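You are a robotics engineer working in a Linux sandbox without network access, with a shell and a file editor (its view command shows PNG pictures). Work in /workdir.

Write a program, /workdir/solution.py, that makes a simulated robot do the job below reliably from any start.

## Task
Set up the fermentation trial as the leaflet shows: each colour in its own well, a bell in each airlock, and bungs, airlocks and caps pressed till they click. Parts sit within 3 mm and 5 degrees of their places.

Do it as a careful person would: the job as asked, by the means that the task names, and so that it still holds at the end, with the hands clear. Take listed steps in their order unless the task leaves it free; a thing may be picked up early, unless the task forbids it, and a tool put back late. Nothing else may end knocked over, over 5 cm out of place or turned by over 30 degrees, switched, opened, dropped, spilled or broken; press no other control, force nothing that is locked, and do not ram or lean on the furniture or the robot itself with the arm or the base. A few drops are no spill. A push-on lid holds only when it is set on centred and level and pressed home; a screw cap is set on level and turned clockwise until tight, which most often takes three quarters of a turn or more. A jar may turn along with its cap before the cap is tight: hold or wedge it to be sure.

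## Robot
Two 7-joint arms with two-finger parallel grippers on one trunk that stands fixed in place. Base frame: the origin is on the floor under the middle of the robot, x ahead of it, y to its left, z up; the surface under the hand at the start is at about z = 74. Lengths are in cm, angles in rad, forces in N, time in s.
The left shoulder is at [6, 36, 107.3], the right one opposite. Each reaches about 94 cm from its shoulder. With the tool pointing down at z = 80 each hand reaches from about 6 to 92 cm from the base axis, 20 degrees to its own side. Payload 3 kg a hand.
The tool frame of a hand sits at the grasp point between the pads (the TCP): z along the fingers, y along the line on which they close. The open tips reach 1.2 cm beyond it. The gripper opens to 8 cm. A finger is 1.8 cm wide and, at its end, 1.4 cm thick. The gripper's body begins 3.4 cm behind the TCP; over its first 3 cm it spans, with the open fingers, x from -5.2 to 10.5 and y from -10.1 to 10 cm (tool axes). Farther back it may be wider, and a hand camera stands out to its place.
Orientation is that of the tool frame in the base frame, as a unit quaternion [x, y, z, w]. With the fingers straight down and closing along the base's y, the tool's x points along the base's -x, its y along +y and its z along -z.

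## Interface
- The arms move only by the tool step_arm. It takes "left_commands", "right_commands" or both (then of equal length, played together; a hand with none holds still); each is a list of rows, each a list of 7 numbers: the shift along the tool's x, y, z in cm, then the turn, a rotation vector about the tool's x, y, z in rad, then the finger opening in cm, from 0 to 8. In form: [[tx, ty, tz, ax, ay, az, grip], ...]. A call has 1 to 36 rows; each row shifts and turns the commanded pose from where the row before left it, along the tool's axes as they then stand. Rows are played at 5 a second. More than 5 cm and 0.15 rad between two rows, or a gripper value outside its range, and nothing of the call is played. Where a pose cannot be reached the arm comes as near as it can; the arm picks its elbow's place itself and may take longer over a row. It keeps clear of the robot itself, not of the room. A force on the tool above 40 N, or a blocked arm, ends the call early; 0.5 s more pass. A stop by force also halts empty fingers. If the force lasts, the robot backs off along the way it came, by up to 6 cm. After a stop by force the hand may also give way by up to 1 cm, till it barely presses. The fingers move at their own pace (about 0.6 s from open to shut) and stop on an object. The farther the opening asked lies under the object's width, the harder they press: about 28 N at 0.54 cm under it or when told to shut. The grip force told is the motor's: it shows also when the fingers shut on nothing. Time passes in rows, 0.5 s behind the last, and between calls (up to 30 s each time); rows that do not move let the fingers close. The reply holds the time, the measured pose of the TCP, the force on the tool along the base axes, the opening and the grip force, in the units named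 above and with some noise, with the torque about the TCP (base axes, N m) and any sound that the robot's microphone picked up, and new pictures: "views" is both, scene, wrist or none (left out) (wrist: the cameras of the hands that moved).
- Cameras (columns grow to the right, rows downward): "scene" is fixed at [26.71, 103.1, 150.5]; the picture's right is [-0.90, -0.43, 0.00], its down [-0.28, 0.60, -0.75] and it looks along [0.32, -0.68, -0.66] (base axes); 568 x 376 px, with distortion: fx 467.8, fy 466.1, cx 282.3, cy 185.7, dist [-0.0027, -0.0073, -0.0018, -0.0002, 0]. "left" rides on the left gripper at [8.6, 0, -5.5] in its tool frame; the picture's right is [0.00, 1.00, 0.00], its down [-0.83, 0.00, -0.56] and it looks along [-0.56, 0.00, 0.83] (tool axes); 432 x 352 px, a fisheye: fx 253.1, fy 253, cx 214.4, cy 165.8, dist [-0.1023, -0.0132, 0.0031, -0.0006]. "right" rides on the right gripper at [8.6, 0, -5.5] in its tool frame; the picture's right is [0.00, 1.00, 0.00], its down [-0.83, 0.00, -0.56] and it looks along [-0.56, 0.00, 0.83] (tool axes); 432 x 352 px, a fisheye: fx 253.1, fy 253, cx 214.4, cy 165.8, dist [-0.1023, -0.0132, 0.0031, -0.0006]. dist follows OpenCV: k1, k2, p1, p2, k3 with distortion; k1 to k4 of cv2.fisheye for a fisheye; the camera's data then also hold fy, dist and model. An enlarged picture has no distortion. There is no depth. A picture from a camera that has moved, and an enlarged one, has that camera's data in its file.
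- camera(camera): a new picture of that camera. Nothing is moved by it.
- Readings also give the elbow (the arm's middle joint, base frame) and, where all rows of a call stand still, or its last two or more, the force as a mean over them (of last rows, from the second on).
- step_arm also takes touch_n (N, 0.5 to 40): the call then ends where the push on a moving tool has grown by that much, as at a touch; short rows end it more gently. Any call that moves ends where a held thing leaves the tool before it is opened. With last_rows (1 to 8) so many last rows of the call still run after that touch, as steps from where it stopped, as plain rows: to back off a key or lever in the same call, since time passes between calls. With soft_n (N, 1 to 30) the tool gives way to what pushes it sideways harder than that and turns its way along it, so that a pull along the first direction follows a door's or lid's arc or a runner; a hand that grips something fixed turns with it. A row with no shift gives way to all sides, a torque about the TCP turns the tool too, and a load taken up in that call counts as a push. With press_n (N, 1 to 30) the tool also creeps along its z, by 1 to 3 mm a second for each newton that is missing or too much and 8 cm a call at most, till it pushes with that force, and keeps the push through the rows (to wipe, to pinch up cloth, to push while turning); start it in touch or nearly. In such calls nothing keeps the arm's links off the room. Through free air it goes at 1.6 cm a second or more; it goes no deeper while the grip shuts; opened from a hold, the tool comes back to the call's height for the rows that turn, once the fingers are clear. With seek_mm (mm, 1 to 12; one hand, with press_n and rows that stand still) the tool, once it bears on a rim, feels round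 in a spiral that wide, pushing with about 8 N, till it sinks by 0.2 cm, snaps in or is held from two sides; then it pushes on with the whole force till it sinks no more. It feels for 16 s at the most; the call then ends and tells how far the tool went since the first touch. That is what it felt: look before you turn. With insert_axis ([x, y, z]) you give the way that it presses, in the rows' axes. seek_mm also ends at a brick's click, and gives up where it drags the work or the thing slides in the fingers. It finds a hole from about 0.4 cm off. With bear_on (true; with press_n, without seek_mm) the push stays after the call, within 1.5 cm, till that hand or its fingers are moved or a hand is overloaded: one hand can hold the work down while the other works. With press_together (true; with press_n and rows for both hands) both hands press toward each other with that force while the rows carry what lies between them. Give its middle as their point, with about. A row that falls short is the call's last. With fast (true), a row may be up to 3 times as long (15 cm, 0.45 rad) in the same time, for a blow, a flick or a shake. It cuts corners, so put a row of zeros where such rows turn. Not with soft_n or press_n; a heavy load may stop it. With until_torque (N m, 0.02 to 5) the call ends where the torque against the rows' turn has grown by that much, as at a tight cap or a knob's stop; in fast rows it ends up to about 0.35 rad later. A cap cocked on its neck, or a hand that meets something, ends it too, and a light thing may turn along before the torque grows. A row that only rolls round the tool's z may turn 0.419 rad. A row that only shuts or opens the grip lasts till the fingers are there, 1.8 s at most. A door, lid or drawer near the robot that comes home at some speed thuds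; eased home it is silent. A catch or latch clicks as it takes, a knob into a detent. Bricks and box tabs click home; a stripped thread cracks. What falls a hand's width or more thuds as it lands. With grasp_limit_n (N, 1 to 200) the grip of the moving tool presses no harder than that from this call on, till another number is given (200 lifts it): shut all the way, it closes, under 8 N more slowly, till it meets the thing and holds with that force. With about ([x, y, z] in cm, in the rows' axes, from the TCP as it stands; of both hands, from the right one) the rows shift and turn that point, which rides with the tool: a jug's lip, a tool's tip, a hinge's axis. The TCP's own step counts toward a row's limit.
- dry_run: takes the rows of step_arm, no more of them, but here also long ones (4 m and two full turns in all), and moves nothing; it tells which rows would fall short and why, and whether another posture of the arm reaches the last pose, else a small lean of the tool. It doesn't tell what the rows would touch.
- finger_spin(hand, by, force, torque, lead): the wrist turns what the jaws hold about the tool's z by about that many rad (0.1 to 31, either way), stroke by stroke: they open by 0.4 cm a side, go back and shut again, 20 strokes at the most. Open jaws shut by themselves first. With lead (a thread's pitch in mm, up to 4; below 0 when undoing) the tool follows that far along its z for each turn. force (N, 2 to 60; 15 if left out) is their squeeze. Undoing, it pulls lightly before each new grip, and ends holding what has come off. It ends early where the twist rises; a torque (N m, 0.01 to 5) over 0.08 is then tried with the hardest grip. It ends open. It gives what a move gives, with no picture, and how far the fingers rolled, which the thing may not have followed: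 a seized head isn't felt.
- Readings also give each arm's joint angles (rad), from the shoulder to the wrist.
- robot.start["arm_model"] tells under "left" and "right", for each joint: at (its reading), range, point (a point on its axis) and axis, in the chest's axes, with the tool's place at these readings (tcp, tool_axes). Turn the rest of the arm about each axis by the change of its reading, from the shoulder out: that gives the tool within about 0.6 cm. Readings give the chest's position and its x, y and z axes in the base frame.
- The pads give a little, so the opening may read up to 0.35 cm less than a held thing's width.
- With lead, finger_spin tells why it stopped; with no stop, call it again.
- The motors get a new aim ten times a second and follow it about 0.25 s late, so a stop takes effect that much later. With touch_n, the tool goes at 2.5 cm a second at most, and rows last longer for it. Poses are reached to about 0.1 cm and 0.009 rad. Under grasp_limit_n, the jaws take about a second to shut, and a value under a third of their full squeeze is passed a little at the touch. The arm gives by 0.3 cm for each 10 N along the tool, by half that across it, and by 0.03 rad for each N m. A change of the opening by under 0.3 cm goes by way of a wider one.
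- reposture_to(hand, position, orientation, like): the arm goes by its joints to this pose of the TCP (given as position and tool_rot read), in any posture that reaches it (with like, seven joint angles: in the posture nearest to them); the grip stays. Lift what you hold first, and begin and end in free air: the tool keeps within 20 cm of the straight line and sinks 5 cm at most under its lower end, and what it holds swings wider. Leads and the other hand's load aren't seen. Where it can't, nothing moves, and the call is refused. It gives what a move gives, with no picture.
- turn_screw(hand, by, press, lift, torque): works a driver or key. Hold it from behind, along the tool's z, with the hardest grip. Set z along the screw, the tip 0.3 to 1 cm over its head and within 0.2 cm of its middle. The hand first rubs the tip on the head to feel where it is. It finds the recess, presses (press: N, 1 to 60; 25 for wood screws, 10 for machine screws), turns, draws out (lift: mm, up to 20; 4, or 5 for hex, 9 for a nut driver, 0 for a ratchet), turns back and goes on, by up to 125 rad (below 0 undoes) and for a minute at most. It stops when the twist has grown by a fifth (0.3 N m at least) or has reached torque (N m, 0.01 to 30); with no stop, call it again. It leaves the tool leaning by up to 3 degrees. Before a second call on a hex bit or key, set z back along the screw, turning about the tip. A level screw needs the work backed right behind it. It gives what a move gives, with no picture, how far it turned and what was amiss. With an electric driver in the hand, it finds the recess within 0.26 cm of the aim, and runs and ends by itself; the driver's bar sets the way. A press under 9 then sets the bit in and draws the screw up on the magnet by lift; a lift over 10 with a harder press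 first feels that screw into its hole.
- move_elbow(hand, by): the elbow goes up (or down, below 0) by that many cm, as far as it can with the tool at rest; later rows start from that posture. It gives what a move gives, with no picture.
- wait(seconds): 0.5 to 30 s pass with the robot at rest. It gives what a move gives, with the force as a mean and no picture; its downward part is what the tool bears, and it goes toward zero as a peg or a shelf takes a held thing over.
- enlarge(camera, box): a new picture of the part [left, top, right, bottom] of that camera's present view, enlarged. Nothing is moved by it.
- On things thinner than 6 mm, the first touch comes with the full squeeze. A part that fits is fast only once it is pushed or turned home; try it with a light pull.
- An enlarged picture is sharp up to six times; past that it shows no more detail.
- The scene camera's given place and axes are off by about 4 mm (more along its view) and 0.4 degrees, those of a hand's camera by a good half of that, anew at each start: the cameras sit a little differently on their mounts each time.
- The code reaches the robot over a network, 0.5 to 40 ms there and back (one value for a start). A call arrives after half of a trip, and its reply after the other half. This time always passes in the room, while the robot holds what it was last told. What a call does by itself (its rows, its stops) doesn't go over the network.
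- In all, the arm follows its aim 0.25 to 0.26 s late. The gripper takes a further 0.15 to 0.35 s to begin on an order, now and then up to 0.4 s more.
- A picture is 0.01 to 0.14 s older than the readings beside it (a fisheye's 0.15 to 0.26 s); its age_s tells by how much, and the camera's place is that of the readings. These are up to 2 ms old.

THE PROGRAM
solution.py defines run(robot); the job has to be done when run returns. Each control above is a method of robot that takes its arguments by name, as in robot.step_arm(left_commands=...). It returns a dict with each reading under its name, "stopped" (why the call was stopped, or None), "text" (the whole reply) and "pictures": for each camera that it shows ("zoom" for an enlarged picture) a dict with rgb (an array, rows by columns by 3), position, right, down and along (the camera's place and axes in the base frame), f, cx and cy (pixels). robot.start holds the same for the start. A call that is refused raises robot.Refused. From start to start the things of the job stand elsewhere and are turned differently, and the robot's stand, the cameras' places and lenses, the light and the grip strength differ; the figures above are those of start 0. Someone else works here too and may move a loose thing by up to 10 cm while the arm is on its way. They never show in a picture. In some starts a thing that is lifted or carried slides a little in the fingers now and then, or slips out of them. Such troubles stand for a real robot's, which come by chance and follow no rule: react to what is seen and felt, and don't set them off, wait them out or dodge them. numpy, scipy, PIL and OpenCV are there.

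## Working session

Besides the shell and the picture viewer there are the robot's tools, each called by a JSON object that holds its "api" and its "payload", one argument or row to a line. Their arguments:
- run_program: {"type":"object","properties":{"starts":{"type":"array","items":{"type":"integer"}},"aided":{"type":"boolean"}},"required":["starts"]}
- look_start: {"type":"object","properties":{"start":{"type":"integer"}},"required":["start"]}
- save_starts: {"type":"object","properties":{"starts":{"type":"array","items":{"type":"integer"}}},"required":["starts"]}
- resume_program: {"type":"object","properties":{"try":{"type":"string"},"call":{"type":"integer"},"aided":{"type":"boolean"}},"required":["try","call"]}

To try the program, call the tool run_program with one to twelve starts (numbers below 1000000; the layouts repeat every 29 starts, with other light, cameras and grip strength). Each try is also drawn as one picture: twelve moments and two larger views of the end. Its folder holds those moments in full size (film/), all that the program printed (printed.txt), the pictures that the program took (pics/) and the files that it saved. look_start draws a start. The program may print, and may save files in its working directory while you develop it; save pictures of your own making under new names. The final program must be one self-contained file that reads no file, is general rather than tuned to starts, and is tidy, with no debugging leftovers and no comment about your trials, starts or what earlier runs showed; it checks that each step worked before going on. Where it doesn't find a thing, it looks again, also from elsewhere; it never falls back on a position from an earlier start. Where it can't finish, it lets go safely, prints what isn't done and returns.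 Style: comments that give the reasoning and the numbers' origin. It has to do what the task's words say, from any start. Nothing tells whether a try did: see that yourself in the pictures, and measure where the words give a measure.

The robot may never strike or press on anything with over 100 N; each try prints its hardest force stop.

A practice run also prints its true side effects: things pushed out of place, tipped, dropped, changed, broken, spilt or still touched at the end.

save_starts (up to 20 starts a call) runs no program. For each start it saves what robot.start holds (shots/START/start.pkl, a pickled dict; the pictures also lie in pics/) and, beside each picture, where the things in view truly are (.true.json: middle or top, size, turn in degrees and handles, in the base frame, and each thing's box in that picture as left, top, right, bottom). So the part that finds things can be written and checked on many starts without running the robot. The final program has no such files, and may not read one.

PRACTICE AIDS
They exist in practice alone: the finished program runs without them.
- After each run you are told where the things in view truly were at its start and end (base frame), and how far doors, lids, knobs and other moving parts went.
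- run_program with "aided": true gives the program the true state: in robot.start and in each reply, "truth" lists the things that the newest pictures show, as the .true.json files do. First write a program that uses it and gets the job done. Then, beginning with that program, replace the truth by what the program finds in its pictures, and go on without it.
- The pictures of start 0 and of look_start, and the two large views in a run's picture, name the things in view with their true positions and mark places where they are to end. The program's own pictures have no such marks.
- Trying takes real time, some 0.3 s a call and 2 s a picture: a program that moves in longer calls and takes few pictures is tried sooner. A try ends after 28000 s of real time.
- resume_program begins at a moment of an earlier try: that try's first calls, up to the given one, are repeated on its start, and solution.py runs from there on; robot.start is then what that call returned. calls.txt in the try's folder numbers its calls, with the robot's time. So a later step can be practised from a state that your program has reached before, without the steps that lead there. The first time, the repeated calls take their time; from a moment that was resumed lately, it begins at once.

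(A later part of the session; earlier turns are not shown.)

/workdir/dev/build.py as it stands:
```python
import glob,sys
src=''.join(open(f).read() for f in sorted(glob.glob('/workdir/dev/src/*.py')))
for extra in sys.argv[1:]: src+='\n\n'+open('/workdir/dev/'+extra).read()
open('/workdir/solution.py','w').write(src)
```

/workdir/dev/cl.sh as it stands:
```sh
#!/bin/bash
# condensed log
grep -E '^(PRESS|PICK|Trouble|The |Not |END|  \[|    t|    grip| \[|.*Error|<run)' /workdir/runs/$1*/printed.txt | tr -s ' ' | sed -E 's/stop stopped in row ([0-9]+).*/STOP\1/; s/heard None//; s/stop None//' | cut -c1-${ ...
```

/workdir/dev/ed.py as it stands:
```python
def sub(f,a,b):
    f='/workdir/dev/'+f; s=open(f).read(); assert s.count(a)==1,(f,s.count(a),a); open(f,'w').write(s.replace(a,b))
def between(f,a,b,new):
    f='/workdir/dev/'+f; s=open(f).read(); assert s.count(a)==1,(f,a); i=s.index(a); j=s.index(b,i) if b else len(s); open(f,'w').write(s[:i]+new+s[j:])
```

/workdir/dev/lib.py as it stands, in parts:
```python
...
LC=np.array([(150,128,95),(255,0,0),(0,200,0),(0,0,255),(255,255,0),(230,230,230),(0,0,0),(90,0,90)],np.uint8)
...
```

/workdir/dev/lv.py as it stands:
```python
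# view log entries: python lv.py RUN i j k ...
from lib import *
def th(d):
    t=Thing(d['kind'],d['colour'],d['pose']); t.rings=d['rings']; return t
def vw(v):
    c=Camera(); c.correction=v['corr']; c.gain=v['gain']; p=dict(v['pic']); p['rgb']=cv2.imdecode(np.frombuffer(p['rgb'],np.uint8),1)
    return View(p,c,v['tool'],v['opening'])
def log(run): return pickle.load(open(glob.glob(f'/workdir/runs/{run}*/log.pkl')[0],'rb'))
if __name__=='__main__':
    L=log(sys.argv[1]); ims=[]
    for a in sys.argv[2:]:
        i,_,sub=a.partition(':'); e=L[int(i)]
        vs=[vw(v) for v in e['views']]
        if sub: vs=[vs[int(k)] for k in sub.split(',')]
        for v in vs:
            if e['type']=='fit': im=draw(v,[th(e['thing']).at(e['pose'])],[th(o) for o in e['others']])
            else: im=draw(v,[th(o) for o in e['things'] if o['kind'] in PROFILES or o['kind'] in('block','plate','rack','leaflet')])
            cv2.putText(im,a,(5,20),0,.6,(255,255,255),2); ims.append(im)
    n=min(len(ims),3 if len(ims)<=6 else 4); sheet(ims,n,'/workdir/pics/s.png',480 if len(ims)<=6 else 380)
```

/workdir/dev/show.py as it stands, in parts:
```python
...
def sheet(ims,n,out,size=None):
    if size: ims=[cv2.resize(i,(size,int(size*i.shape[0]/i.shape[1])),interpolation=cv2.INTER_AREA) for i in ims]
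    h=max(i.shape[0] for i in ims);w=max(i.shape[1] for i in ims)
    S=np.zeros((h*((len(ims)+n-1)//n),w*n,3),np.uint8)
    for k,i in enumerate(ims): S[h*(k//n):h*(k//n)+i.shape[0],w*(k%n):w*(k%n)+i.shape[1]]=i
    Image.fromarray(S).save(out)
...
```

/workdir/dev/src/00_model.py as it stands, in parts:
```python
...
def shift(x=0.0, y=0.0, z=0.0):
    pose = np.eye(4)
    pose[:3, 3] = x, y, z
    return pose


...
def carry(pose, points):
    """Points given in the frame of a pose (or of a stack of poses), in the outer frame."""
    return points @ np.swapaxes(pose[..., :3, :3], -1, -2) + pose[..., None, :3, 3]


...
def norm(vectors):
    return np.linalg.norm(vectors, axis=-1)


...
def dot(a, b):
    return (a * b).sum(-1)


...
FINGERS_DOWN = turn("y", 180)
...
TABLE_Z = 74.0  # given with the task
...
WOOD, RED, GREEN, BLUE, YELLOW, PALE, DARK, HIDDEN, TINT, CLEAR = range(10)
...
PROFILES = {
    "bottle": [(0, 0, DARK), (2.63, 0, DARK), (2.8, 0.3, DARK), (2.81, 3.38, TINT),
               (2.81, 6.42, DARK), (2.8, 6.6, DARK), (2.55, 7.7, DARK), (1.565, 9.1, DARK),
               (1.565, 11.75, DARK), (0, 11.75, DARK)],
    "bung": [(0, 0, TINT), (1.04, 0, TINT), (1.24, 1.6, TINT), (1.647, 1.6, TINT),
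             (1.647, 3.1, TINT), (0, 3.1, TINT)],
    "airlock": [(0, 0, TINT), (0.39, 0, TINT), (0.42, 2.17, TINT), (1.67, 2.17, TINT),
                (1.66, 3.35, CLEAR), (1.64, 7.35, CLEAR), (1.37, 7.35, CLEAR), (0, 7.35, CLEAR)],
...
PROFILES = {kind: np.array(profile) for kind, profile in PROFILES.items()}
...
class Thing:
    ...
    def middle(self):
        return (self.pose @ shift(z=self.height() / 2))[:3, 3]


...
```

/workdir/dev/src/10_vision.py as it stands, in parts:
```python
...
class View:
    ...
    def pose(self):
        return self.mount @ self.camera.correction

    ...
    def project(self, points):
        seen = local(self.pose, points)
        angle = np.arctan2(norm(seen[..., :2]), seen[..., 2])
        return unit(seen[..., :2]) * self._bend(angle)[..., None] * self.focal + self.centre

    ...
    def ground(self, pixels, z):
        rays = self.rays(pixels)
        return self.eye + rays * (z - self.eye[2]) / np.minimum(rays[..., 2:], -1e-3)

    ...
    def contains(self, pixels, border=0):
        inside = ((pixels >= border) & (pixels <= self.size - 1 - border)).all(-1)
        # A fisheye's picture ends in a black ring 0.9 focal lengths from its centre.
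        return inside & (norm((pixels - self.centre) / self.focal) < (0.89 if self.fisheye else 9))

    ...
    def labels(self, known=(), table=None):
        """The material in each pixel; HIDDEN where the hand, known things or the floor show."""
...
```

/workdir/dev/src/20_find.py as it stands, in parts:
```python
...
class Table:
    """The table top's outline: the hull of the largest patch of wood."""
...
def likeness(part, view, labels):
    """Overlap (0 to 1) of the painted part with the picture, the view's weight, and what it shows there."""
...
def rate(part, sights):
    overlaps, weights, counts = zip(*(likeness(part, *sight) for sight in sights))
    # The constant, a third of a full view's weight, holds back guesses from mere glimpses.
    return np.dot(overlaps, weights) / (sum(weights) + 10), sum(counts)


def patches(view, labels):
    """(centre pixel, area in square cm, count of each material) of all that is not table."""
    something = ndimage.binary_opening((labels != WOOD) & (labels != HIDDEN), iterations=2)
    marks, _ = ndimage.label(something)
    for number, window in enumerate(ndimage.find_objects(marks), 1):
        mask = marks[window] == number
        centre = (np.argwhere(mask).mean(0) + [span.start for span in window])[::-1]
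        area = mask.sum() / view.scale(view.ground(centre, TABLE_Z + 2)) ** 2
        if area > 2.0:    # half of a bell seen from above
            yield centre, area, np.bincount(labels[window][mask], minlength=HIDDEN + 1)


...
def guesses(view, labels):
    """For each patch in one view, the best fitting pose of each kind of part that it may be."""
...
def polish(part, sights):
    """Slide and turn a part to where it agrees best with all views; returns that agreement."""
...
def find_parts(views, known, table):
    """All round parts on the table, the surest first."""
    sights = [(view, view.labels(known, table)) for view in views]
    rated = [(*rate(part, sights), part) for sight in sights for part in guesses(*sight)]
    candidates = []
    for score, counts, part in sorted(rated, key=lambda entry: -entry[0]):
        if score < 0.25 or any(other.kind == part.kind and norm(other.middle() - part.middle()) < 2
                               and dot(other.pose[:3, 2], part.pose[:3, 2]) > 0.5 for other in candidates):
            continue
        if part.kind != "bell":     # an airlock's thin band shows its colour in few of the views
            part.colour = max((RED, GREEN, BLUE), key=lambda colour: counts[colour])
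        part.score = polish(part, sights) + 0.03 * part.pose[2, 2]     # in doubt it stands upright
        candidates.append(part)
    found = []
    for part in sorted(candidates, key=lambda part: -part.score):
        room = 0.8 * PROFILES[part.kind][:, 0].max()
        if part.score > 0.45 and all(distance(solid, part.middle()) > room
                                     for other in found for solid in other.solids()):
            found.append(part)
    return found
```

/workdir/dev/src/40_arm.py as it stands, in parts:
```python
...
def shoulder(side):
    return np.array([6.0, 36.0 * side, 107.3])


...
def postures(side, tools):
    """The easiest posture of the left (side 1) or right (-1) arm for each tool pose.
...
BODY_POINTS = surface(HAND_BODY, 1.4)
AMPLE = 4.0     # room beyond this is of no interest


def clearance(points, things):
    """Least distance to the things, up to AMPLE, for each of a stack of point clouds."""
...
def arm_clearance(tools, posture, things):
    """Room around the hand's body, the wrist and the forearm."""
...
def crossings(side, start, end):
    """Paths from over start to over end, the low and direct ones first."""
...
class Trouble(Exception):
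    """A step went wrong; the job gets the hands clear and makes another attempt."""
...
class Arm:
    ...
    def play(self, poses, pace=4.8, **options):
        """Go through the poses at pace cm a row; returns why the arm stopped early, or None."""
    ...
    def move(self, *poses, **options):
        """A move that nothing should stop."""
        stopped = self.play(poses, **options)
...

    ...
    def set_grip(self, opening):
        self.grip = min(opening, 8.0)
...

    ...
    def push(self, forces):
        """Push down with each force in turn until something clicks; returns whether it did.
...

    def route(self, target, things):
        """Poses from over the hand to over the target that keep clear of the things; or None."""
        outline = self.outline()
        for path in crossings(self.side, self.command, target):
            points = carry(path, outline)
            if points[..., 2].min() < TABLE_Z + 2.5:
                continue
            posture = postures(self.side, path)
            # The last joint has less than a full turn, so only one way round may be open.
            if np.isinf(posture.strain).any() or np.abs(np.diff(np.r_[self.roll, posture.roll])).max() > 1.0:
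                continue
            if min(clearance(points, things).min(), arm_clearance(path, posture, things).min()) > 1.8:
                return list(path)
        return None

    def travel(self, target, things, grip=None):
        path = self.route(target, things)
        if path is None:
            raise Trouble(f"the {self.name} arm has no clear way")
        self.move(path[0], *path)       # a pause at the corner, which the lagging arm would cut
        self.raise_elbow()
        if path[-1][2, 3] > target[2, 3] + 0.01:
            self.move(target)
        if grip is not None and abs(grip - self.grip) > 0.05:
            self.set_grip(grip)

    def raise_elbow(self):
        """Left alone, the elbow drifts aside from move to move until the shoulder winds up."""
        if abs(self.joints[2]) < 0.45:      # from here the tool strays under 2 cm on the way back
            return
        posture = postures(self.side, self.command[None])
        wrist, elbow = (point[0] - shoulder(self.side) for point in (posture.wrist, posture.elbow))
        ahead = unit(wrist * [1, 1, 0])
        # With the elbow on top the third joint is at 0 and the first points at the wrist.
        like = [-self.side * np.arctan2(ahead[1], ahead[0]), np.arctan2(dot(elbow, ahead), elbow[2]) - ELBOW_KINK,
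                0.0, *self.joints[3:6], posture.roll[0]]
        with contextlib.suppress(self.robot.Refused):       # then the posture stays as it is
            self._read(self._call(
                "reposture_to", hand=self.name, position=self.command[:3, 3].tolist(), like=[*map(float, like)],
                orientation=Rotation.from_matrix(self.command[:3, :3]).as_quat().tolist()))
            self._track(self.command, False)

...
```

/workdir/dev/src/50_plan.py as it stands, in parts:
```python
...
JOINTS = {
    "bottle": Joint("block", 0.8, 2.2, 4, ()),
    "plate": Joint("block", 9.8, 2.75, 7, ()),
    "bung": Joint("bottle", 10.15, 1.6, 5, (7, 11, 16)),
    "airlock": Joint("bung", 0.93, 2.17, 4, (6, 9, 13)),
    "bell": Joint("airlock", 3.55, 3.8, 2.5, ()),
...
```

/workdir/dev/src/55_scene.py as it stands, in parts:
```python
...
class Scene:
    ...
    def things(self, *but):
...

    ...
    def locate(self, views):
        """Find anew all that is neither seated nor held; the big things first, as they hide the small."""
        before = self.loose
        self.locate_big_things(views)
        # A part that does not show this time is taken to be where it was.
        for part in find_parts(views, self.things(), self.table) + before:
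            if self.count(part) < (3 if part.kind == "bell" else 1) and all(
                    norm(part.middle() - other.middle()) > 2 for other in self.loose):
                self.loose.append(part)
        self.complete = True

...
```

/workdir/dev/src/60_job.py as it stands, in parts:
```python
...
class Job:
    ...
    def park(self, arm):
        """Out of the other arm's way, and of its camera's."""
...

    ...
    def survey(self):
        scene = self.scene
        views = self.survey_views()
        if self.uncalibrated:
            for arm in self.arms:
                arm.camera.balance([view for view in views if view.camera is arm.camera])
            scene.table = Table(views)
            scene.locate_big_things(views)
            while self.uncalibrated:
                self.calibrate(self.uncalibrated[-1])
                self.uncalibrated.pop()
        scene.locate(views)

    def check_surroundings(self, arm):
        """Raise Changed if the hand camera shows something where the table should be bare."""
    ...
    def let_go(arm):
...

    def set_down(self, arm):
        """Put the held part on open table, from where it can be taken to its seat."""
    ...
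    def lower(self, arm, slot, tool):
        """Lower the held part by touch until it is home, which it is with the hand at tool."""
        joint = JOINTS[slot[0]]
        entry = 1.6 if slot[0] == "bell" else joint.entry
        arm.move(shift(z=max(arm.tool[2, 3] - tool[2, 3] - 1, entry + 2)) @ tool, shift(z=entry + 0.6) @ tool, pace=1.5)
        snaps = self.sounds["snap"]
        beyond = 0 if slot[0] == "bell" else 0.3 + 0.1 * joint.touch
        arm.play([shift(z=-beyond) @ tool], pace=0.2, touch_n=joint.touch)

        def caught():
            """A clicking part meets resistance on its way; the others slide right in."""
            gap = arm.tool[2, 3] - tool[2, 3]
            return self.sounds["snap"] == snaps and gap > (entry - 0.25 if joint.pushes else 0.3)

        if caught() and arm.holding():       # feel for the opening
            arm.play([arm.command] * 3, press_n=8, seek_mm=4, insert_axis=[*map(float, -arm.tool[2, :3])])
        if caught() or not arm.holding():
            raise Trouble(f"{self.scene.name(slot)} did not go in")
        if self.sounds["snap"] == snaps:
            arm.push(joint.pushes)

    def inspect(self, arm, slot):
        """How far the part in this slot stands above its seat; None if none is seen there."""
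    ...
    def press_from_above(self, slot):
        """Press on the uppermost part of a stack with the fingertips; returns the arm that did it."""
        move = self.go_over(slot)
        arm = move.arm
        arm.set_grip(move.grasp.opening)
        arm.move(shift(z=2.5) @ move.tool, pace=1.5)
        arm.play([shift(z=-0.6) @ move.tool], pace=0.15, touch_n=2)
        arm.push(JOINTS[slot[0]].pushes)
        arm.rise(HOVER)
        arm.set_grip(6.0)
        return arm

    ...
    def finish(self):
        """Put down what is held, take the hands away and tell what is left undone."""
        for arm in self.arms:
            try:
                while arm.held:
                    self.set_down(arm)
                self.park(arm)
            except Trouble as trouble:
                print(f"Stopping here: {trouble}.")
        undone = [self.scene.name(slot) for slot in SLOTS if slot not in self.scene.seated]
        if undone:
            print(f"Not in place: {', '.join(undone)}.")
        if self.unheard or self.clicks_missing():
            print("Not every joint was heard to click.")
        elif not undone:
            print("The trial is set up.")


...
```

```bash
cd /workdir/dev; grep -n -E 'LOCATE' ../runs/026_start35/printed.txt | cut -c1-900; sed -n 1,5p ../runs/026_start35/calls.txt; grep -n -E '^ *(1[0-9][0-9]|9[0-9]) ' ../runs/026_start35/calls.txt | head -60 | cut -c1-200
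```

```text
3: [10] LOCATE 16 plate [78.6  6.3] 0.00 | red bung [59. 26.] 0.89 | red cap [ 58.5 -16.3] 0.89 | green cap [ 48.  -19.2] 0.85 | yellow bell [47.3  9.2] 0.80 | yellow bell [ 67.5 -17.7] 0.80 | green airlock [55.5 -5.8] 0.79 | yellow bell [ 71.5 -38.2] 0.78 | blue bung [53.3  5.3] 0.77 | blue cap [ 43.1 -36.2] 0.76 | red bottle [70.5 34.7] 0.75 | blue bottle [51.  41.2] 0.72 | green bottle [56.4 51.2] 0.71 | green bung [71.5 41.6] 0.68 | blue airlock [ 94.2 -30.8] 0.66 | red airlock [ 86.9 -28.3] 0.66
18: [22] LOCATE 15 plate [ 33.9 -12. ] 0.00 | red bung [59.1 26.1] 0.87 | red cap [ 58.6 -16.2] 0.87 | green cap [ 47.9 -19.2] 0.83 | green bung [71.6 41.8] 0.82 | blue cap [ 43.1 -36.1] 0.77 | yellow bell [ 67.7 -17.5] 0.77 | blue bottle [51.  41.4] 0.76 | yellow bell [ 71.6 -38.1] 0.76 | green bottle [56.3 51.4] 0.75 | blue bung [53.2  5.4] 0.75 | green airlock [55.4 -5.7] 0.74 | yellow bell [47.1  9.3] 0.73 | red bottle [70.5 34.7] 0.68 | blue airlock [100.  -33.8] 0.59 axis[ 0.9 -0.4  0. ]
90: [70] LOCATE 8 red cap [ 58.5 -16.3] 0.88 | green cap [ 48.  -19.3] 0.85 | yellow bell [ 71.5 -38.2] 0.79 | yellow bell [47.2  9.3] 0.79 | green airlock [55.3 -5.6] 0.79 | yellow bell [ 67.4 -17.6] 0.78 | blue cap [ 43.1 -36.2] 0.75 | blue airlock [101.8 -35. ] 0.59 axis[-0.9  0.5  0. ]
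102: [80] LOCATE 7 red cap [ 58.6 -16.2] 0.88 | green cap [ 48.  -19.2] 0.84 | blue cap [ 43.1 -36.1] 0.78 | yellow bell [ 67.6 -17.6] 0.77 | yellow bell [ 71.7 -38.2] 0.75 | yellow bell [47.1  9.4] 0.74 | blue airlock [100. -34.] 0.58 axis[ 0.9 -0.4  0. ]
105: [84] LOCATE 7 red cap [ 58.5 -16.3] 0.90 | green cap [ 48.  -19.2] 0.85 | yellow bell [47.2  9.4] 0.80 | yellow bell [ 71.5 -38.2] 0.78 | yellow bell [ 67.4 -17.7] 0.78 | blue cap [ 43.1 -36.2] 0.75 | blue airlock [101.8 -35. ] 0.58 axis[-0.9  0.5  0. ]
1 2.8 s step_arm
2 6.3 s step_arm
3 7.8 s wait
4 7.9 s camera
5 10.4 s step_arm
90:90 193.2 s step_arm
91:91 194.1 s step_arm
92:92 195.6 s wait
93:93 195.7 s camera
94:94 195.8 s enlarge
95:95 197.9 s step_arm
96:96 200.2 s step_arm
97:97 201.4 s step_arm
98:98 202.9 s step_arm
99:99 238.6 s step_arm
100:100 240.1 s reposture_to
101:101 245.7 s step_arm
102:102 246.6 s step_arm
103:103 247.7 s step_arm
104:104 249.2 s wait
105:105 249.2 s camera
106:106 249.4 s enlarge
107:107 250.5 s step_arm
108:108 253.4 s step_arm
109:109 255.1 s step_arm
110:110 257.1 s step_arm
111:111 258.4 s step_arm
112:112 263.9 s step_arm
113:113 265.5 s step_arm
114:114 266.6 s step_arm
115:115 268.1 s wait
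116:116 268.2 s camera
117:117 272.1 s step_arm
118:118 273.6 s wait
119:119 273.7 s camera
120:120 275.6 s step_arm
121:121 277.1 s wait
122:122 277.2 s camera
123:123 280.5 s step_arm
124:124 282.1 s wait
125:125 282.1 s camera
126:126 284.6 s step_arm
127:127 286.1 s wait
128:128 286.1 s camera
129:129 290.3 s step_arm
130:130 291.8 s wait
131:131 291.9 s camera
132:132 295.0 s step_arm
133:133 297.1 s reposture_to
134:134 299.0 s step_arm
135:135 300.4 s step_arm
136:136 301.9 s wait
137:137 301.9 s camera
138:138 305.9 s step_arm
139:139 307.4 s wait
140:140 307.4 s camera
141:141 309.2 s step_arm
142:142 310.7 s wait
143:143 310.7 s camera
144:144 313.9 s step_arm
145:145 315.4 s wait
146:146 315.4 s camera
147:147 317.4 s step_arm
148:148 318.9 s wait
149:149 318.9 s camera
```

View /workdir/runs/026_start35/film.png

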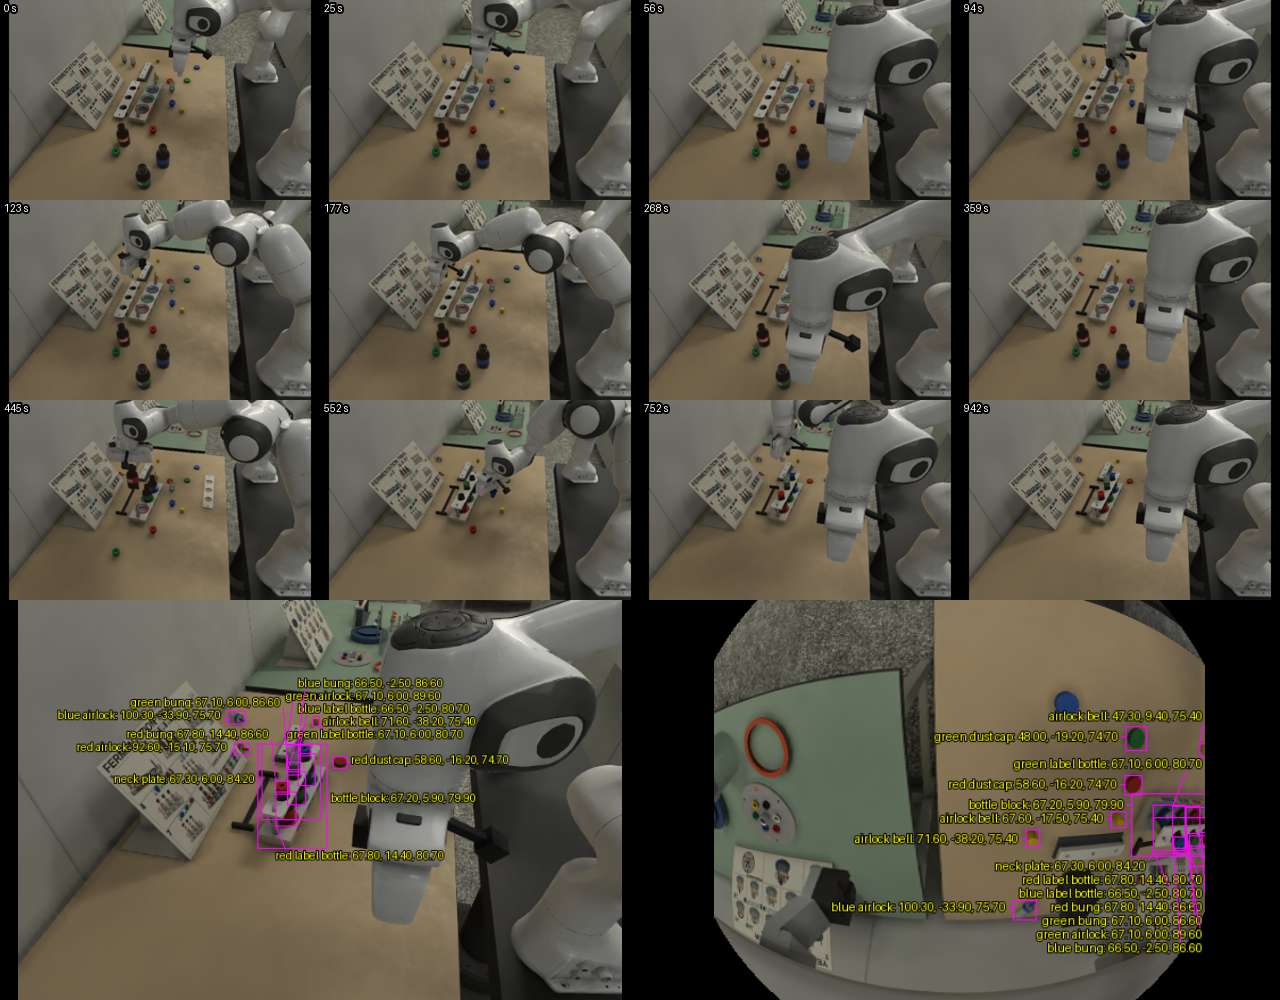

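```bash
cd /workdir/dev; ./cl.sh 026_start39 200 | awk '/Trouble|PRESS|press_n|pop|END|Not |PICK|thud|LOCATE|Stopping/' | cut -c1-220; ./cl.sh 026_start39 200 | tail -22
```

```text
 [10] LOCATE 16 plate [77.7 8.6] 0.00 | red bung [69.9 39.8] 0.88 | red cap [43.9 -5.3] 0.87 | green cap [ 57.4 -15.7] 0.81 | green bung [62.3 36.4] 0.79 | blue cap [61. -6.5] 0.77 | yellow bell [ 59.
PICK t144 plate at [77.7 8.6 76. ] right cost 2.7 tilt 20 off [-4.25 0.17] final False roll -2.3
PICK t203 green bottle at [49.2 46.9 79.9] left cost 0.5 tilt -0 off [0. 0.] final True roll -0.3
PICK t264 blue bottle at [50.4 11.8 79.9] right cost 0.5 tilt -0 off [0. 0.] final True roll -0.4
PICK t304 red bottle at [69.2 47.8 79.9] left cost 0.6 tilt -0 off [0. 0.] final True roll -0.3
PICK t340 plate at [ 62. -44. 74.4] right cost 1.6 tilt -0 off [0. 0.] final True roll -0.1
 t362 right {} left [-8.12 43.83 2.48] F [-0.4, 2.3, 0.7] open 0.0 heard thud STOP10
Trouble t362 Trouble the right arm stopped short
 [40] LOCATE 13 plate [ 59.3 -30.3] 0.00 | red bung [69.9 39.9] 0.88 | red cap [44. -5.2] 0.85 | green cap [ 57.6 -15.7] 0.82 | green bung [62.2 36.4] 0.81 | blue cap [61.1 -6.3] 0.77 | blue bung [81.
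PICK t425 plate at [ 59.3 -30.3 74.4] right cost 2.3 tilt -0 off [0. 0.] final True roll -0.3
PICK t476 green bung at [62.2 36.4 75.6] left cost 1.2 tilt 5 off [0. 0.] final True roll 1.1
PICK t514 blue bung at [81. 33. 75.6] left cost 0.6 tilt -0 off [0. 0.] final True roll -0.2
PRESS t551 press_from_above ('bung', 0) {'thud': 1, 'snap': 1}
PICK t579 red bung at [69.9 39.9 75.6] left cost 0.5 tilt -0 off [0. 0.] final True roll -1.2
PRESS t618 press_from_above ('bung', 2) {'thud': 1, 'snap': 2}
PICK t631 red airlock at [ 49.1 -21.4 77.7] left cost 0.7 tilt -0 off [0. 0.] final True roll -1.3
PICK t666 blue airlock at [ 94.6 -30. 77.7] right cost 5.0 tilt 35 off [0. 0.] final True roll -3.0
Trouble t672 Trouble the right arm has no clear way
PICK t672 blue airlock at [ 94.6 -30. 77.7] right cost 5.0 tilt 35 off [0. 0.] final True roll -3.0
Trouble t672 Trouble the right arm has no clear way
 [74] LOCATE 8 red cap [44. -5.3] 0.87 | green cap [ 57.4 -15.8] 0.81 | blue cap [61. -6.4] 0.76 | yellow bell [ 59.4 -21.4] 0.74 | yellow bell [ 67. -28.2] 0.72 | yellow bell [ 63. -17.1] 0.72 | blue
PICK t728 blue airlock at [ 94.4 -30.1 77.7] right cost 5.0 tilt 35 off [0. 0.] final True roll -3.0
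Trouble t757 Trouble the right arm has no clear way
Trouble t758 Trouble the right arm has no clear way
Not in place: the airlock of the green well, the airlock of the blue well, the bell of the green well, the bell of the blue well, the bell of the red well, the cap of the green well, the cap of the bl
END seated 8 cpu 138
PICK t631 red airlock at [ 49.1 -21.4 77.7] left cost 0.7 tilt -0 off [0. 0.] final True roll -1.3
 [66] t643 pick red airlock sup 0.90/155 d [-0.02 -0.22 -0.07] r [-0.004 0.002 0. ] at [ 49.08 -21.62 77.6 ]
 t647 left {'touch_n': 4.5} left [-0.11 -0.05 -0.3 ] F [-0.5, 0.0, 0.3] open 4.96  
 grip 3.26
 [67] t656 measure_held red airlock sup 0.86/129 d [-0.11 0.01 -0.01] r [ 0.011 -0.004 -0. ] at [66.21 22.77 95.74]
 [68] t656 measure_held red airlock sup 0.87/128 d [-0.1 0.01 -0.02] r [ 0.011 -0.005 -0. ] at [66.21 22.78 95.75]
 [69] t656 seat red bung sup 1.00/54 d [ 0.05 -0. 0.02] r [ 0. -0. -0.] at [66.22 22.77 86.53]
 t662 left {'touch_n': 4} left [-0.03 0.14 -0.67] F [0.7, 0.3, -0.2] open 3.26 heard snap STOP17
 [70] t666 inspect red airlock sup 0.85/155 d [-0.06 -0.01 -0.04] r [-0.01 -0.001 -0. ] at [66.16 22.76 89.55]
PICK t666 blue airlock at [ 94.6 -30. 77.7] right cost 5.0 tilt 35 off [0. 0.] final True roll -3.0
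Trouble t672 Trouble the right arm has no clear way
PICK t672 blue airlock at [ 94.6 -30. 77.7] right cost 5.0 tilt 35 off [0. 0.] final True roll -3.0
Trouble t672 Trouble the right arm has no clear way
 [74] LOCATE 8 red cap [44. -5.3] 0.87 | green cap [ 57.4 -15.8] 0.81 | blue cap [61. -6.4] 0.76 | yellow bell [ 59.4 -21.4] 0.74 | yellow bell [ 67. -28.2] 0.72 | yellow bell [ 63. -17.1] 0.72 | blue
PICK t728 blue airlock at [ 94.4 -30.1 77.7] right cost 5.0 tilt 35 off [0. 0.] final True roll -3.0
 [76] t749 pick blue airlock sup 0.86/147 d [ 0.17 0.23 -0.05] r [-0.001 0.004 -0. ] at [ 94.58 -29.84 77.63]
 t754 right {'touch_n': 4.5} left [-0.01 -0.03 -0.13] F [-0.1, -0.2, -1.4] open 4.94  
 grip 3.26
Trouble t757 Trouble the right arm has no clear way
Trouble t758 Trouble the right arm has no clear way
Not in place: the airlock of the green well, the airlock of the blue well, the bell of the green well, the bell of the blue well, the bell of the red well, the cap of the green well, the cap of the bl
END seated 8 cpu 138
```

```bash
cd /workdir/dev; cat > t9.py <<'EOF'
from lv import *
np.set_printoptions(suppress=True,linewidth=200,precision=2)
L=log('026_start39'); e=L[76]; T=[th(o) for o in e['others']]; tool=e['views'][0]['tool']
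print(tool[:3]); print([(str(t),t.middle().round(1)) for t in T])
side=-1
for dz in (-7,0,3,6,9,13,17,22):
    p=postures(side,(shift(z=dz)@tool)[None]); print(dz,p.strain,p.roll,norm(p.wrist-shoulder(side)),arm_clearance((shift(z=dz)@tool)[None],p,T))
tgt=shift(66,5,100)@FINGERS_DOWN
for k,path in enumerate(crossings(side,tool,tgt)):
    p=postures(side,path)
    print(k,len(path),'inf',np.isinf(p.strain).nonzero()[0][:4],'jump',np.abs(np.diff(np.r_[-3.0,p.roll])).max().round(1),'room',arm_clearance(path,p,T).round(1)[:5],arm_clearance(path,p,T).min().round(1))
    if k>14: break
EOF
python t9.py
```

```text
[[  0.82   0.01   0.57  94.4 ]
 [  0.01  -1.     0.   -29.91]
 [  0.57  -0.    -0.82  87.29]]
[('block', array([65.9, 14.2, 79.9])), ('stand', array([77.7,  8.6, 74.8])), ('leaflet', array([ 86.5,  13.7, 114. ])), ('rack', array([ 76.1, -22.1,  75.6])), ('red cap', array([44. , -5.3, 74.7])), ('green cap', array([ 57.4, -15.8,  74.7])), ('blue cap', array([61. , -6.4, 74.7])), ('yellow bell', array([ 59.4, -21.4,  75.4])), ('yellow bell', array([ 67. , -28.2,  75.4])), ('yellow bell', array([ 63. , -17.1,  75.4])), ('green airlock', array([ 93.9, -17.3,  77.7])), ('green bottle', array([65.9, 14.1, 80.7])), ('blue bottle', array([65.7,  5.6, 80.7])), ('red bottle', array([66.3, 22.6, 80.7])), ('plate', array([65.9, 14.2, 84.2])), ('green bung', array([65.9, 14.1, 86.5])), ('blue bung', array([65.7,  5.6, 86.5])), ('red bung', array([66.3, 22.6, 86.5])), ('red airlock', array([66.3, 22.6, 89.6]))]
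-7 [1.67] [-3.] [71.18] [1.91]
0 [0.88] [-3.05] [70.03] [1.91]
3 [0.72] [-3.05] [69.75] [1.9]
6 [0.64] [-3.05] [69.59] [1.9]
9 [0.63] [-3.05] [69.57] [1.9]
13 [0.71] [-3.05] [69.74] [1.9]
17 [0.93] [-3.05] [70.14] [1.9]
22 [1.47] [-3.05] [70.95] [1.9]
0 24 inf [] jump 5.5 room [1.9 3.  4.  4.  4. ] 1.9
1 24 inf [] jump 0.2 room [1.9 3.  4.  4.  4. ] 1.9
2 24 inf [] jump 5.5 room [1.9 3.  4.  4.  4. ] 1.9
3 24 inf [] jump 0.2 room [1.9 3.  4.  4.  4. ] 1.9
4 24 inf [] jump 5.5 room [1.9 3.  4.  4.  4. ] 1.9
5 24 inf [] jump 0.2 room [1.9 3.  4.  4.  4. ] 1.9
6 24 inf [] jump 5.5 room [1.9 3.  4.  4.  4. ] 1.9
7 24 inf [] jump 0.2 room [1.9 3.  4.  4.  4. ] 1.9
8 24 inf [] jump 5.2 room [1.9 4.  4.  4.  4. ] 1.9
9 24 inf [] jump 0.2 room [1.9 4.  4.  4.  4. ] 1.9
10 24 inf [] jump 5.5 room [1.9 3.  4.  4.  4. ] 1.9
11 24 inf [] jump 0.2 room [1.9 3.  4.  4.  4. ] 1.9
12 24 inf [] jump 5.2 room [1.9 4.  4.  4.  4. ] 1.9
13 24 inf [] jump 0.2 room [1.9 4.  4.  4.  4. ] 1.9
14 24 inf [] jump 5.3 room [1.9 4.  4.  4.  4. ] 1.9
15 24 inf [] jump 0.2 room [1.9 4.  4.  4.  4. ] 1.9
```

```bash
cd /workdir/dev; cat > t10.py <<'EOF'
from lv import *
L=log(sys.argv[1]); P=np.array(eval(sys.argv[3])); ims=[]
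for i in sys.argv[2].split(','):
    e=L[int(i)]; T=[th(o) for o in e['things']]; big=[t for t in T if t.kind not in PROFILES or t.pose[2,3]>74.5]
    V=[vw(v) for v in e['views']]; tab=Table(V)
    for v in V:
        u=v.project(P)
        if v.contains(u) and norm(v.eye-P)<55:
            lab=v.labels(big,tab); im=np.clip(v.picture['rgb']*v.camera.gain,0,255).astype(np.uint8)
            x,y=np.clip(u.astype(int)-45,0,v.size-90); ims+=[im[y:y+90,x:x+90],LC[lab][y:y+90,x:x+90]]
sheet(ims,6,'/workdir/pics/s.png',220)
EOF
python t10.py 026_start35 22,70 "[92.6,-15.1,75.7]"
```

```text
(no output)
```

View /workdir/pics/s.png

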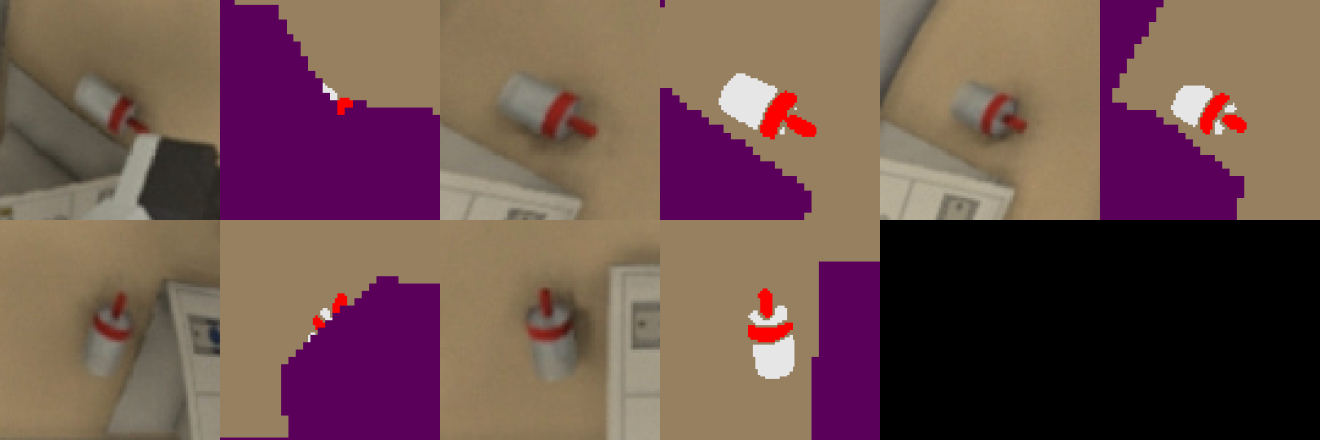

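```bash
cd /workdir/dev; cat > t11.py <<'EOF'
from lv import *
np.set_printoptions(suppress=True,linewidth=200,precision=2)
L=log(sys.argv[1]); P=np.array(eval(sys.argv[3]))
for i in sys.argv[2].split(','):
    e=L[int(i)]; T=[th(o) for o in e['things']]; big=[t for t in T if t.kind not in PROFILES or t.pose[2,3]>74.5]
    V=[vw(v) for v in e['views']]; tab=Table(V)
    S=[(v,v.labels(big,tab)) for v in V]
    for k,s in enumerate(S):
        for c,a,n in patches(*s):
            if norm(s[0].ground(c,75.7)-P)<5: print(' patch',k,a.round(1),n)
        for p in guesses(*s):
            if norm(p.middle()-P)<5: print(i,k,p,p.middle(),p.pose[:3,2],'rate',round(rate(p,S)[0],2),'polished',round(polish(p,S),2),p.middle(),p.pose[:3,2],[np.round(likeness(p,*q)[:2],2) for q in S if likeness(p,*q)[1]>0])
EOF
python t11.py 026_start35 22,70 "[92.6,-15.1,75.7]"
```

```text
 patch 9 9.6 [  0   0   0   0   0 337   0   0]
 patch 9 3.8 [  0 141   0   0   0   0   0   0]
22 9 red airlock [ 93.48 -15.47  77.67] [0. 0. 1.] rate 0.38 polished 0.39 [ 93.48 -15.27  77.67] [0. 0. 1.] [array([0.05, 3.15]), array([0.06, 5.68]), array([0., 0.]), array([0.15, 0.03]), array([ 0.58, 38.72]), array([ 0.45, 28.32]), array([ 0.19, 13.91])]
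22 9 red bung [ 91.95 -15.27  75.55] [0. 0. 1.] rate 0.33 polished 0.34 [ 90.95 -15.27  75.55] [0. 0. 1.] [array([0.08, 5.16]), array([0.32, 8.44]), array([0.28, 1.83]), array([0.61, 0.18]), array([ 0.43, 36.66]), array([ 0.41, 29.28]), array([ 0.27, 15.06])]
22 9 red bung [ 92.47 -15.09  75.55] [ 0.  0. -1.] rate 0.34 polished 0.34 [ 91.67 -15.09  75.55] [ 0.  0. -1.] [array([0.11, 2.87]), array([0.42, 3.34]), array([0.24, 3.19]), array([0.54, 0.97]), array([ 0.44, 36.27]), array([ 0.4, 28.8]), array([ 0.27, 14.8 ])]
 patch 10 6.5 [  0   0   0   0   0 176   0   0]
 patch 10 3.1 [ 0 88  0  0  0  0  0  0]
22 10 red airlock [ 92.97 -15.44  77.67] [0. 0. 1.] rate 0.38 polished 0.38 [ 93.17 -15.24  77.67] [0. 0. 1.] [array([0.04, 3.47]), array([0.07, 6.46]), array([0.17, 0.  ]), array([0.27, 0.06]), array([ 0.6 , 38.92]), array([ 0.45, 28.43]), array([ 0.18, 14.48])]
 patch 9 2.8 [ 0 89  0  0  0  0  0  0]
 patch 9 7.4 [  0   0   0   0   0 218   0   0]
70 9 red airlock [ 96.31 -15.13  75.67] [-1.  0.  0.] rate 0.31 polished 0.36 [ 95.11 -15.13  75.67] [-1.  0.  0.] [array([0.1 , 1.45]), array([0.17, 0.58]), array([0.39, 4.6 ]), array([0.  , 0.03]), array([0.17, 0.01]), array([0.35, 0.36]), array([ 0.51, 28.93]), array([ 0.4 , 17.24]), array([ 0.25, 10.67])]
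 patch 10 4.0 [ 0  0  0  0  0 69  0  0]
```

```bash
cd /workdir/dev; cat > e.py <<'EOF'
from ed import *
sub('src/20_find.py','''    something = ndimage.binary_opening((labels != WOOD) & (labels != HIDDEN), iterations=2)
''','''    # The seam between red and grey has the table's hue, so thin gaps are closed first.
    something = ndimage.binary_opening(ndimage.binary_closing((labels != WOOD) & (labels != HIDDEN)), iterations=2)
''')
between('src/40_arm.py','    def route(self, target, things):','    def raise_elbow','''    def route(self, target, things):
        """Poses from over the hand to over the target that keep clear of the things; or None."""
        outline, tight = self.outline(), []
        for path in crossings(self.side, self.command, target):
            points = carry(path, outline)
            if points[..., 2].min() < TABLE_Z + 2.5:
                continue
            posture = postures(self.side, path)
            # The last joint has less than a full turn, so only one way round may be open.
            if np.isinf(posture.strain).any() or np.abs(np.diff(np.r_[self.roll, posture.roll])).max() > 1.0:
                continue
            room = np.minimum(clearance(points, things), arm_clearance(path, posture, things))
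            if room.min() > LEEWAY:
                return list(path)
            # A grasp may leave less room than that, but near its stops the arm keeps to its path.
            from_ends = norm(path[:, None, :3, 3] - path[[0, -1], :3, 3]).min(1)
            spare = (room - np.minimum(0.6 + 0.15 * from_ends, LEEWAY)).min()
            if spare > 0:
                tight.append((spare, list(path)))
        return max(tight, key=lambda way: way[0])[1] if tight else None

    def travel(self, target, things, grip=None):
        """Go to the target, by way of the open space before the shoulder if there is no direct route."""
        hub = shift(48, 25 * self.side, 108) @ FINGERS_DOWN
        path = self.route(target, things)
        if path is None and norm((self.command - hub)[:3, 3]) > 1 and norm((target - hub)[:3, 3]) > 1:
            self.travel(hub, things)
            path = self.route(target, things)
        if path is None:
            raise Trouble(f"the {self.name} arm has no clear way")
        self.move(path[0], *path)       # a pause at the corner, which the lagging arm would cut
        self.raise_elbow()
        if path[-1][2, 3] > target[2, 3] + 0.01:
            self.move(target)
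        if grip is not None and abs(grip - self.grip) > 0.05:
            self.set_grip(grip)

''')
sub('src/40_arm.py','''AMPLE = 4.0     # room beyond this is of no interest
''','''AMPLE = 4.0     # room beyond this is of no interest
LEEWAY = 1.8    # room for a moving hand, which lags behind its aim
''')
sub('src/60_job.py','''        arm.move(shift(z=2.5) @ move.tool, pace=1.5)
        arm.play([shift(z=-0.6) @ move.tool], pace=0.15, touch_n=2)
        arm.push(JOINTS[slot[0]].pushes)
''','''        arm.move(shift(z=2.5) @ move.tool, pace=1.5)
        snaps = self.sounds["snap"]
        arm.play([shift(z=-0.6) @ move.tool], pace=0.15, touch_n=2)
        if self.sounds["snap"] == snaps:
            arm.push(JOINTS[slot[0]].pushes)
''')
sub('src/60_job.py','''        if self.sounds["snap"] == snaps:
            arm.push(joint.pushes)

''','''        if self.sounds["snap"] == snaps:        # the harder pushes are left until the part is free to settle
            arm.push(joint.pushes[:2])

''')
between('src/60_job.py','        for arm in self.arms:\n            try:\n                while arm.held:','        undone =','''        for arm in self.arms:
            with contextlib.suppress(Trouble):
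                while arm.held:
                    self.set_down(arm)
            if arm.held:        # with no way to a free place, it is lowered by touch where it is
                arm.play([shift(z=TABLE_Z - arm.tool[2, 3]) @ arm.command], pace=0.3, touch_n=2)
                self.let_go(arm)
            with contextlib.suppress(Trouble):
                self.park(arm)
''')
EOF
python e.py
cat > t12.py <<'EOF'
# regression of find_parts over logged surveys
from lv import *
np.set_printoptions(suppress=True,linewidth=200,precision=1)
runs=sys.argv[1:] or sorted(d.split('/')[-2] for d in glob.glob('/workdir/runs/0[1-9]*/log.pkl'))
for run in runs:
    L=log(run); tab=None
    for i,e in enumerate(L):
        if e['type']!='locate' or not e['views']: continue
        T=[th(o) for o in e['things']]; seated=[th(o) for o in e['seated'].values()]
        big=[t for t in T if t.kind not in PROFILES]+seated
        old=[t for t in T if t.kind in PROFILES and not any(np.allclose(t.pose,s.pose) for s in seated)]
        V=[vw(v) for v in e['views']]; tab=tab or Table(V); t=time.time()
        new=find_parts(V,big,tab)
        same=lambda a,b:(a.kind,a.colour)==(b.kind,b.colour) and norm(a.middle()-b.middle())<1.2 and dot(a.pose[:3,2],b.pose[:3,2])>.8
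        print(run,i,len(old),len(new),f'{time.time()-t:.0f}s','LOST',[f'{p} {p.middle()} {p.pose[:3,2]}' for p in old if not any(same(p,q) for q in new)],'NEW',[f'{p} {p.middle()} {p.pose[:3,2]} {p.score:.2f}' for p in new if not any(same(p,q) for q in old)],flush=True)
EOF
timeout 550 python t12.py 026_start35 026_start36 026_start39 026_start46 020_start9 020_start2
```

```text
026_start35 10 15 15 6s LOST [] NEW []
026_start35 22 14 15 6s LOST [] NEW ['red airlock [ 92.8 -15.1  75.7] [1. 0. 0.] 0.57']
026_start35 70 8 8 4s LOST [] NEW []
026_start35 80 7 8 5s LOST [] NEW ['red airlock [ 92.7 -15.1  75.7] [1.  0.1 0. ] 0.56']
026_start35 84 7 7 5s LOST [] NEW []
026_start36 10 15 15 6s LOST [] NEW []
026_start39 10 15 15 6s LOST [] NEW []
026_start39 40 12 11 6s LOST ['yellow bell [ 65.5 -27.8  75.5] [0. 0. 1.]'] NEW []
026_start39 74 8 8 5s LOST [] NEW []
026_start46 10 15 15 7s LOST [] NEW []
026_start46 40 12 12 7s LOST [] NEW []
020_start9 10 15 15 8s LOST [] NEW []
020_start9 56 10 11 6s LOST [] NEW ['red airlock [ 84.9 -35.1  75.7] [1. 0. 0.] 0.66']
020_start9 73 9 9 5s LOST [] NEW []
020_start2 10 15 15 7s LOST [] NEW []
020_start2 99 3 3 3s LOST [] NEW []
020_start2 105 3 3 3s LOST [] NEW []
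020_start2 111 3 3 3s LOST [] NEW []
```

```bash
cd /workdir/dev; grep -n "LEEWAY" src/*.py | head; python t11.py 026_start35 70 "[92.6,-15.1,75.7]" | cut -c1-420
```

```text
src/40_arm.py:68:LEEWAY = 1.8    # room for a moving hand, which lags behind its aim
src/40_arm.py:246:            if room.min() > LEEWAY:
src/40_arm.py:250:            spare = (room - np.minimum(0.6 + 0.15 * from_ends, LEEWAY)).min()
 patch 3 6.0 [18 60  0  0  0 46  0  1]
70 3 red bung [ 92.73 -15.13  75.65] [0.5  0.87 0.  ] rate 0.25 polished 0.28 [ 91.73 -15.53  75.65] [0.03 1.   0.  ] [array([0.19, 4.07]), array([0.18, 3.65]), array([ 0.36, 14.89]), array([0.11, 0.1 ]), array([0.14, 0.13]), array([0.32, 2.98]), array([ 0.34, 31.62]), array([ 0.33, 18.77]), array([ 0.2 , 11.51])]
70 3 red cap [ 93.71 -15.98  74.7 ] [0. 0. 1.] rate 0.24 polished 0.26 [ 92.71 -15.38  74.7 ] [0. 0. 1.] [array([0.22, 2.44]), array([0.18, 1.8 ]), array([0.37, 8.94]), array([0.42, 0.04]), array([0. , 0.1]), array([0.09, 1.  ]), array([0.21, 5.86]), array([ 0.33, 29.86]), array([ 0.31, 17.94]), array([ 0.17, 11.12])]
 patch 9 15.7 [ 48 151   0   0   0 289   0   0]
70 9 red airlock [ 90.56 -14.51  77.67] [0. 0. 1.] rate 0.26 polished 0.26 [ 90.56 -14.51  77.67] [0. 0. 1.] [array([0.05, 6.33]), array([0.05, 7.77]), array([ 0.13, 22.17]), array([0.09, 0.13]), array([0.5, 0. ]), array([0.39, 0.14]), array([ 0.49, 35.37]), array([ 0.32, 20.34]), array([ 0.14, 12.19])]
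70 9 red airlock [ 92.46 -15.2   75.67] [1. 0. 0.] rate 0.44 polished 0.44 [ 92.66 -15.2   75.67] [1. 0. 0.] [array([0.2 , 2.04]), array([0.2 , 1.19]), array([0.55, 7.19]), array([0.57, 0.04]), array([0.  , 0.03]), array([0.21, 0.04]), array([0.56, 1.04]), array([ 0.64, 30.93]), array([ 0.48, 18.35]), array([ 0.22, 11.28])]
 patch 10 12.3 [ 42  66   0   0   0 118   0   0]
70 10 red airlock [ 92.39 -15.16  75.67] [1. 0. 0.] rate 0.43 polished 0.43 [ 92.39 -15.16  75.67] [1. 0. 0.] [array([0.21, 1.93]), array([0.2 , 1.36]), array([0.53, 7.8 ]), array([0.4 , 0.08]), array([0.  , 0.01]), array([0.18, 0.06]), array([0.49, 1.15]), array([ 0.63, 31.17]), array([ 0.47, 18.49]), array([ 0.22, 11.35])]
 patch 11 5.8 [23 17  0  0  0 27  0  0]
```

```bash
cd /workdir/dev; cat > e.py <<'EOF'
from ed import *
sub('src/00_model.py','(0.42, 2.17, TINT), (1.67, 2.17, TINT),','(0.42, 2.17, CLEAR), (1.67, 2.17, TINT),')
sub('src/20_find.py','if part.score > 0.45 and all(','if part.score > 0.35 and all(')
sub('src/55_scene.py','''        # A part that does not show this time is taken to be where it was.
        for part in find_parts(views, self.things(), self.table) + before:
''','''        found = find_parts(views, self.things(), self.table)
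        # A part that does not show clearly is first taken to be where the last survey saw it.
        for part in [part for part in found if part.score > 0.45] + before + found:
''')
EOF
python e.py; timeout 400 python t12.py 026_start35 020_start9 026_start39 | cut -c1-300; python build.py x_log.py; tail -5 ../solution.py
```

```text
026_start35 10 15 15 6s LOST [] NEW []
026_start35 22 14 16 9s LOST [] NEW ['red airlock [ 92.6 -15.1  75.7] [1. 0. 0.] 0.57', 'blue airlock [ 98.8 -35.8  77.7] [0. 0. 1.] 0.35']
026_start35 70 8 9 4s LOST ['blue airlock [101.8 -35.   75.7] [-0.9  0.5  0. ]'] NEW ['blue airlock [ 99.8 -33.9  75.7] [ 0.9 -0.5  0. ] 0.64', 'red airlock [ 92.4 -15.2  75.7] [1. 0. 0.] 0.48']
026_start35 80 7 8 5s LOST [] NEW ['red airlock [ 92.5 -15.1  75.7] [1.  0.1 0. ] 0.58']
026_start35 84 7 8 4s LOST ['blue airlock [101.8 -35.   75.7] [-0.9  0.5  0. ]'] NEW ['blue airlock [ 99.9 -33.9  75.7] [ 0.9 -0.4  0. ] 0.64', 'red airlock [ 92.5 -15.2  75.7] [1.  0.1 0. ] 0.49']
020_start9 10 15 16 6s LOST [] NEW ['blue airlock [ 85.7 -17.9  75.7] [-0.8  0.6  0. ] 0.41']
020_start9 56 10 11 4s LOST [] NEW ['red airlock [ 84.7 -35.1  75.7] [1. 0. 0.] 0.65']
020_start9 73 9 9 3s LOST [] NEW []
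026_start39 10 15 17 5s LOST [] NEW ['blue airlock [ 97.9 -29.8  75.7] [-1.  -0.1  0. ] 0.41', 'blue airlock [ 98.  -33.1  75.7] [-0.7  0.7  0. ] 0.35']
026_start39 40 12 12 5s LOST ['yellow bell [ 65.5 -27.8  75.5] [0. 0. 1.]'] NEW ['blue airlock [ 97.5 -29.8  75.7] [-1.  -0.1  0. ] 0.43']
026_start39 74 8 10 4s LOST [] NEW ['blue airlock [ 97.9 -29.9  75.7] [-1.  0.  0.] 0.41', 'blue airlock [ 97.3 -32.9  75.7] [-0.7  0.7  0. ] 0.37']
ATTEMPTS=4
_rc=Job.recover
def _recover(s,tr):
    print(f'Trouble t{_t():.0f}',type(tr).__name__,tr); return _rc(s,tr)
Job.recover=_recover
```

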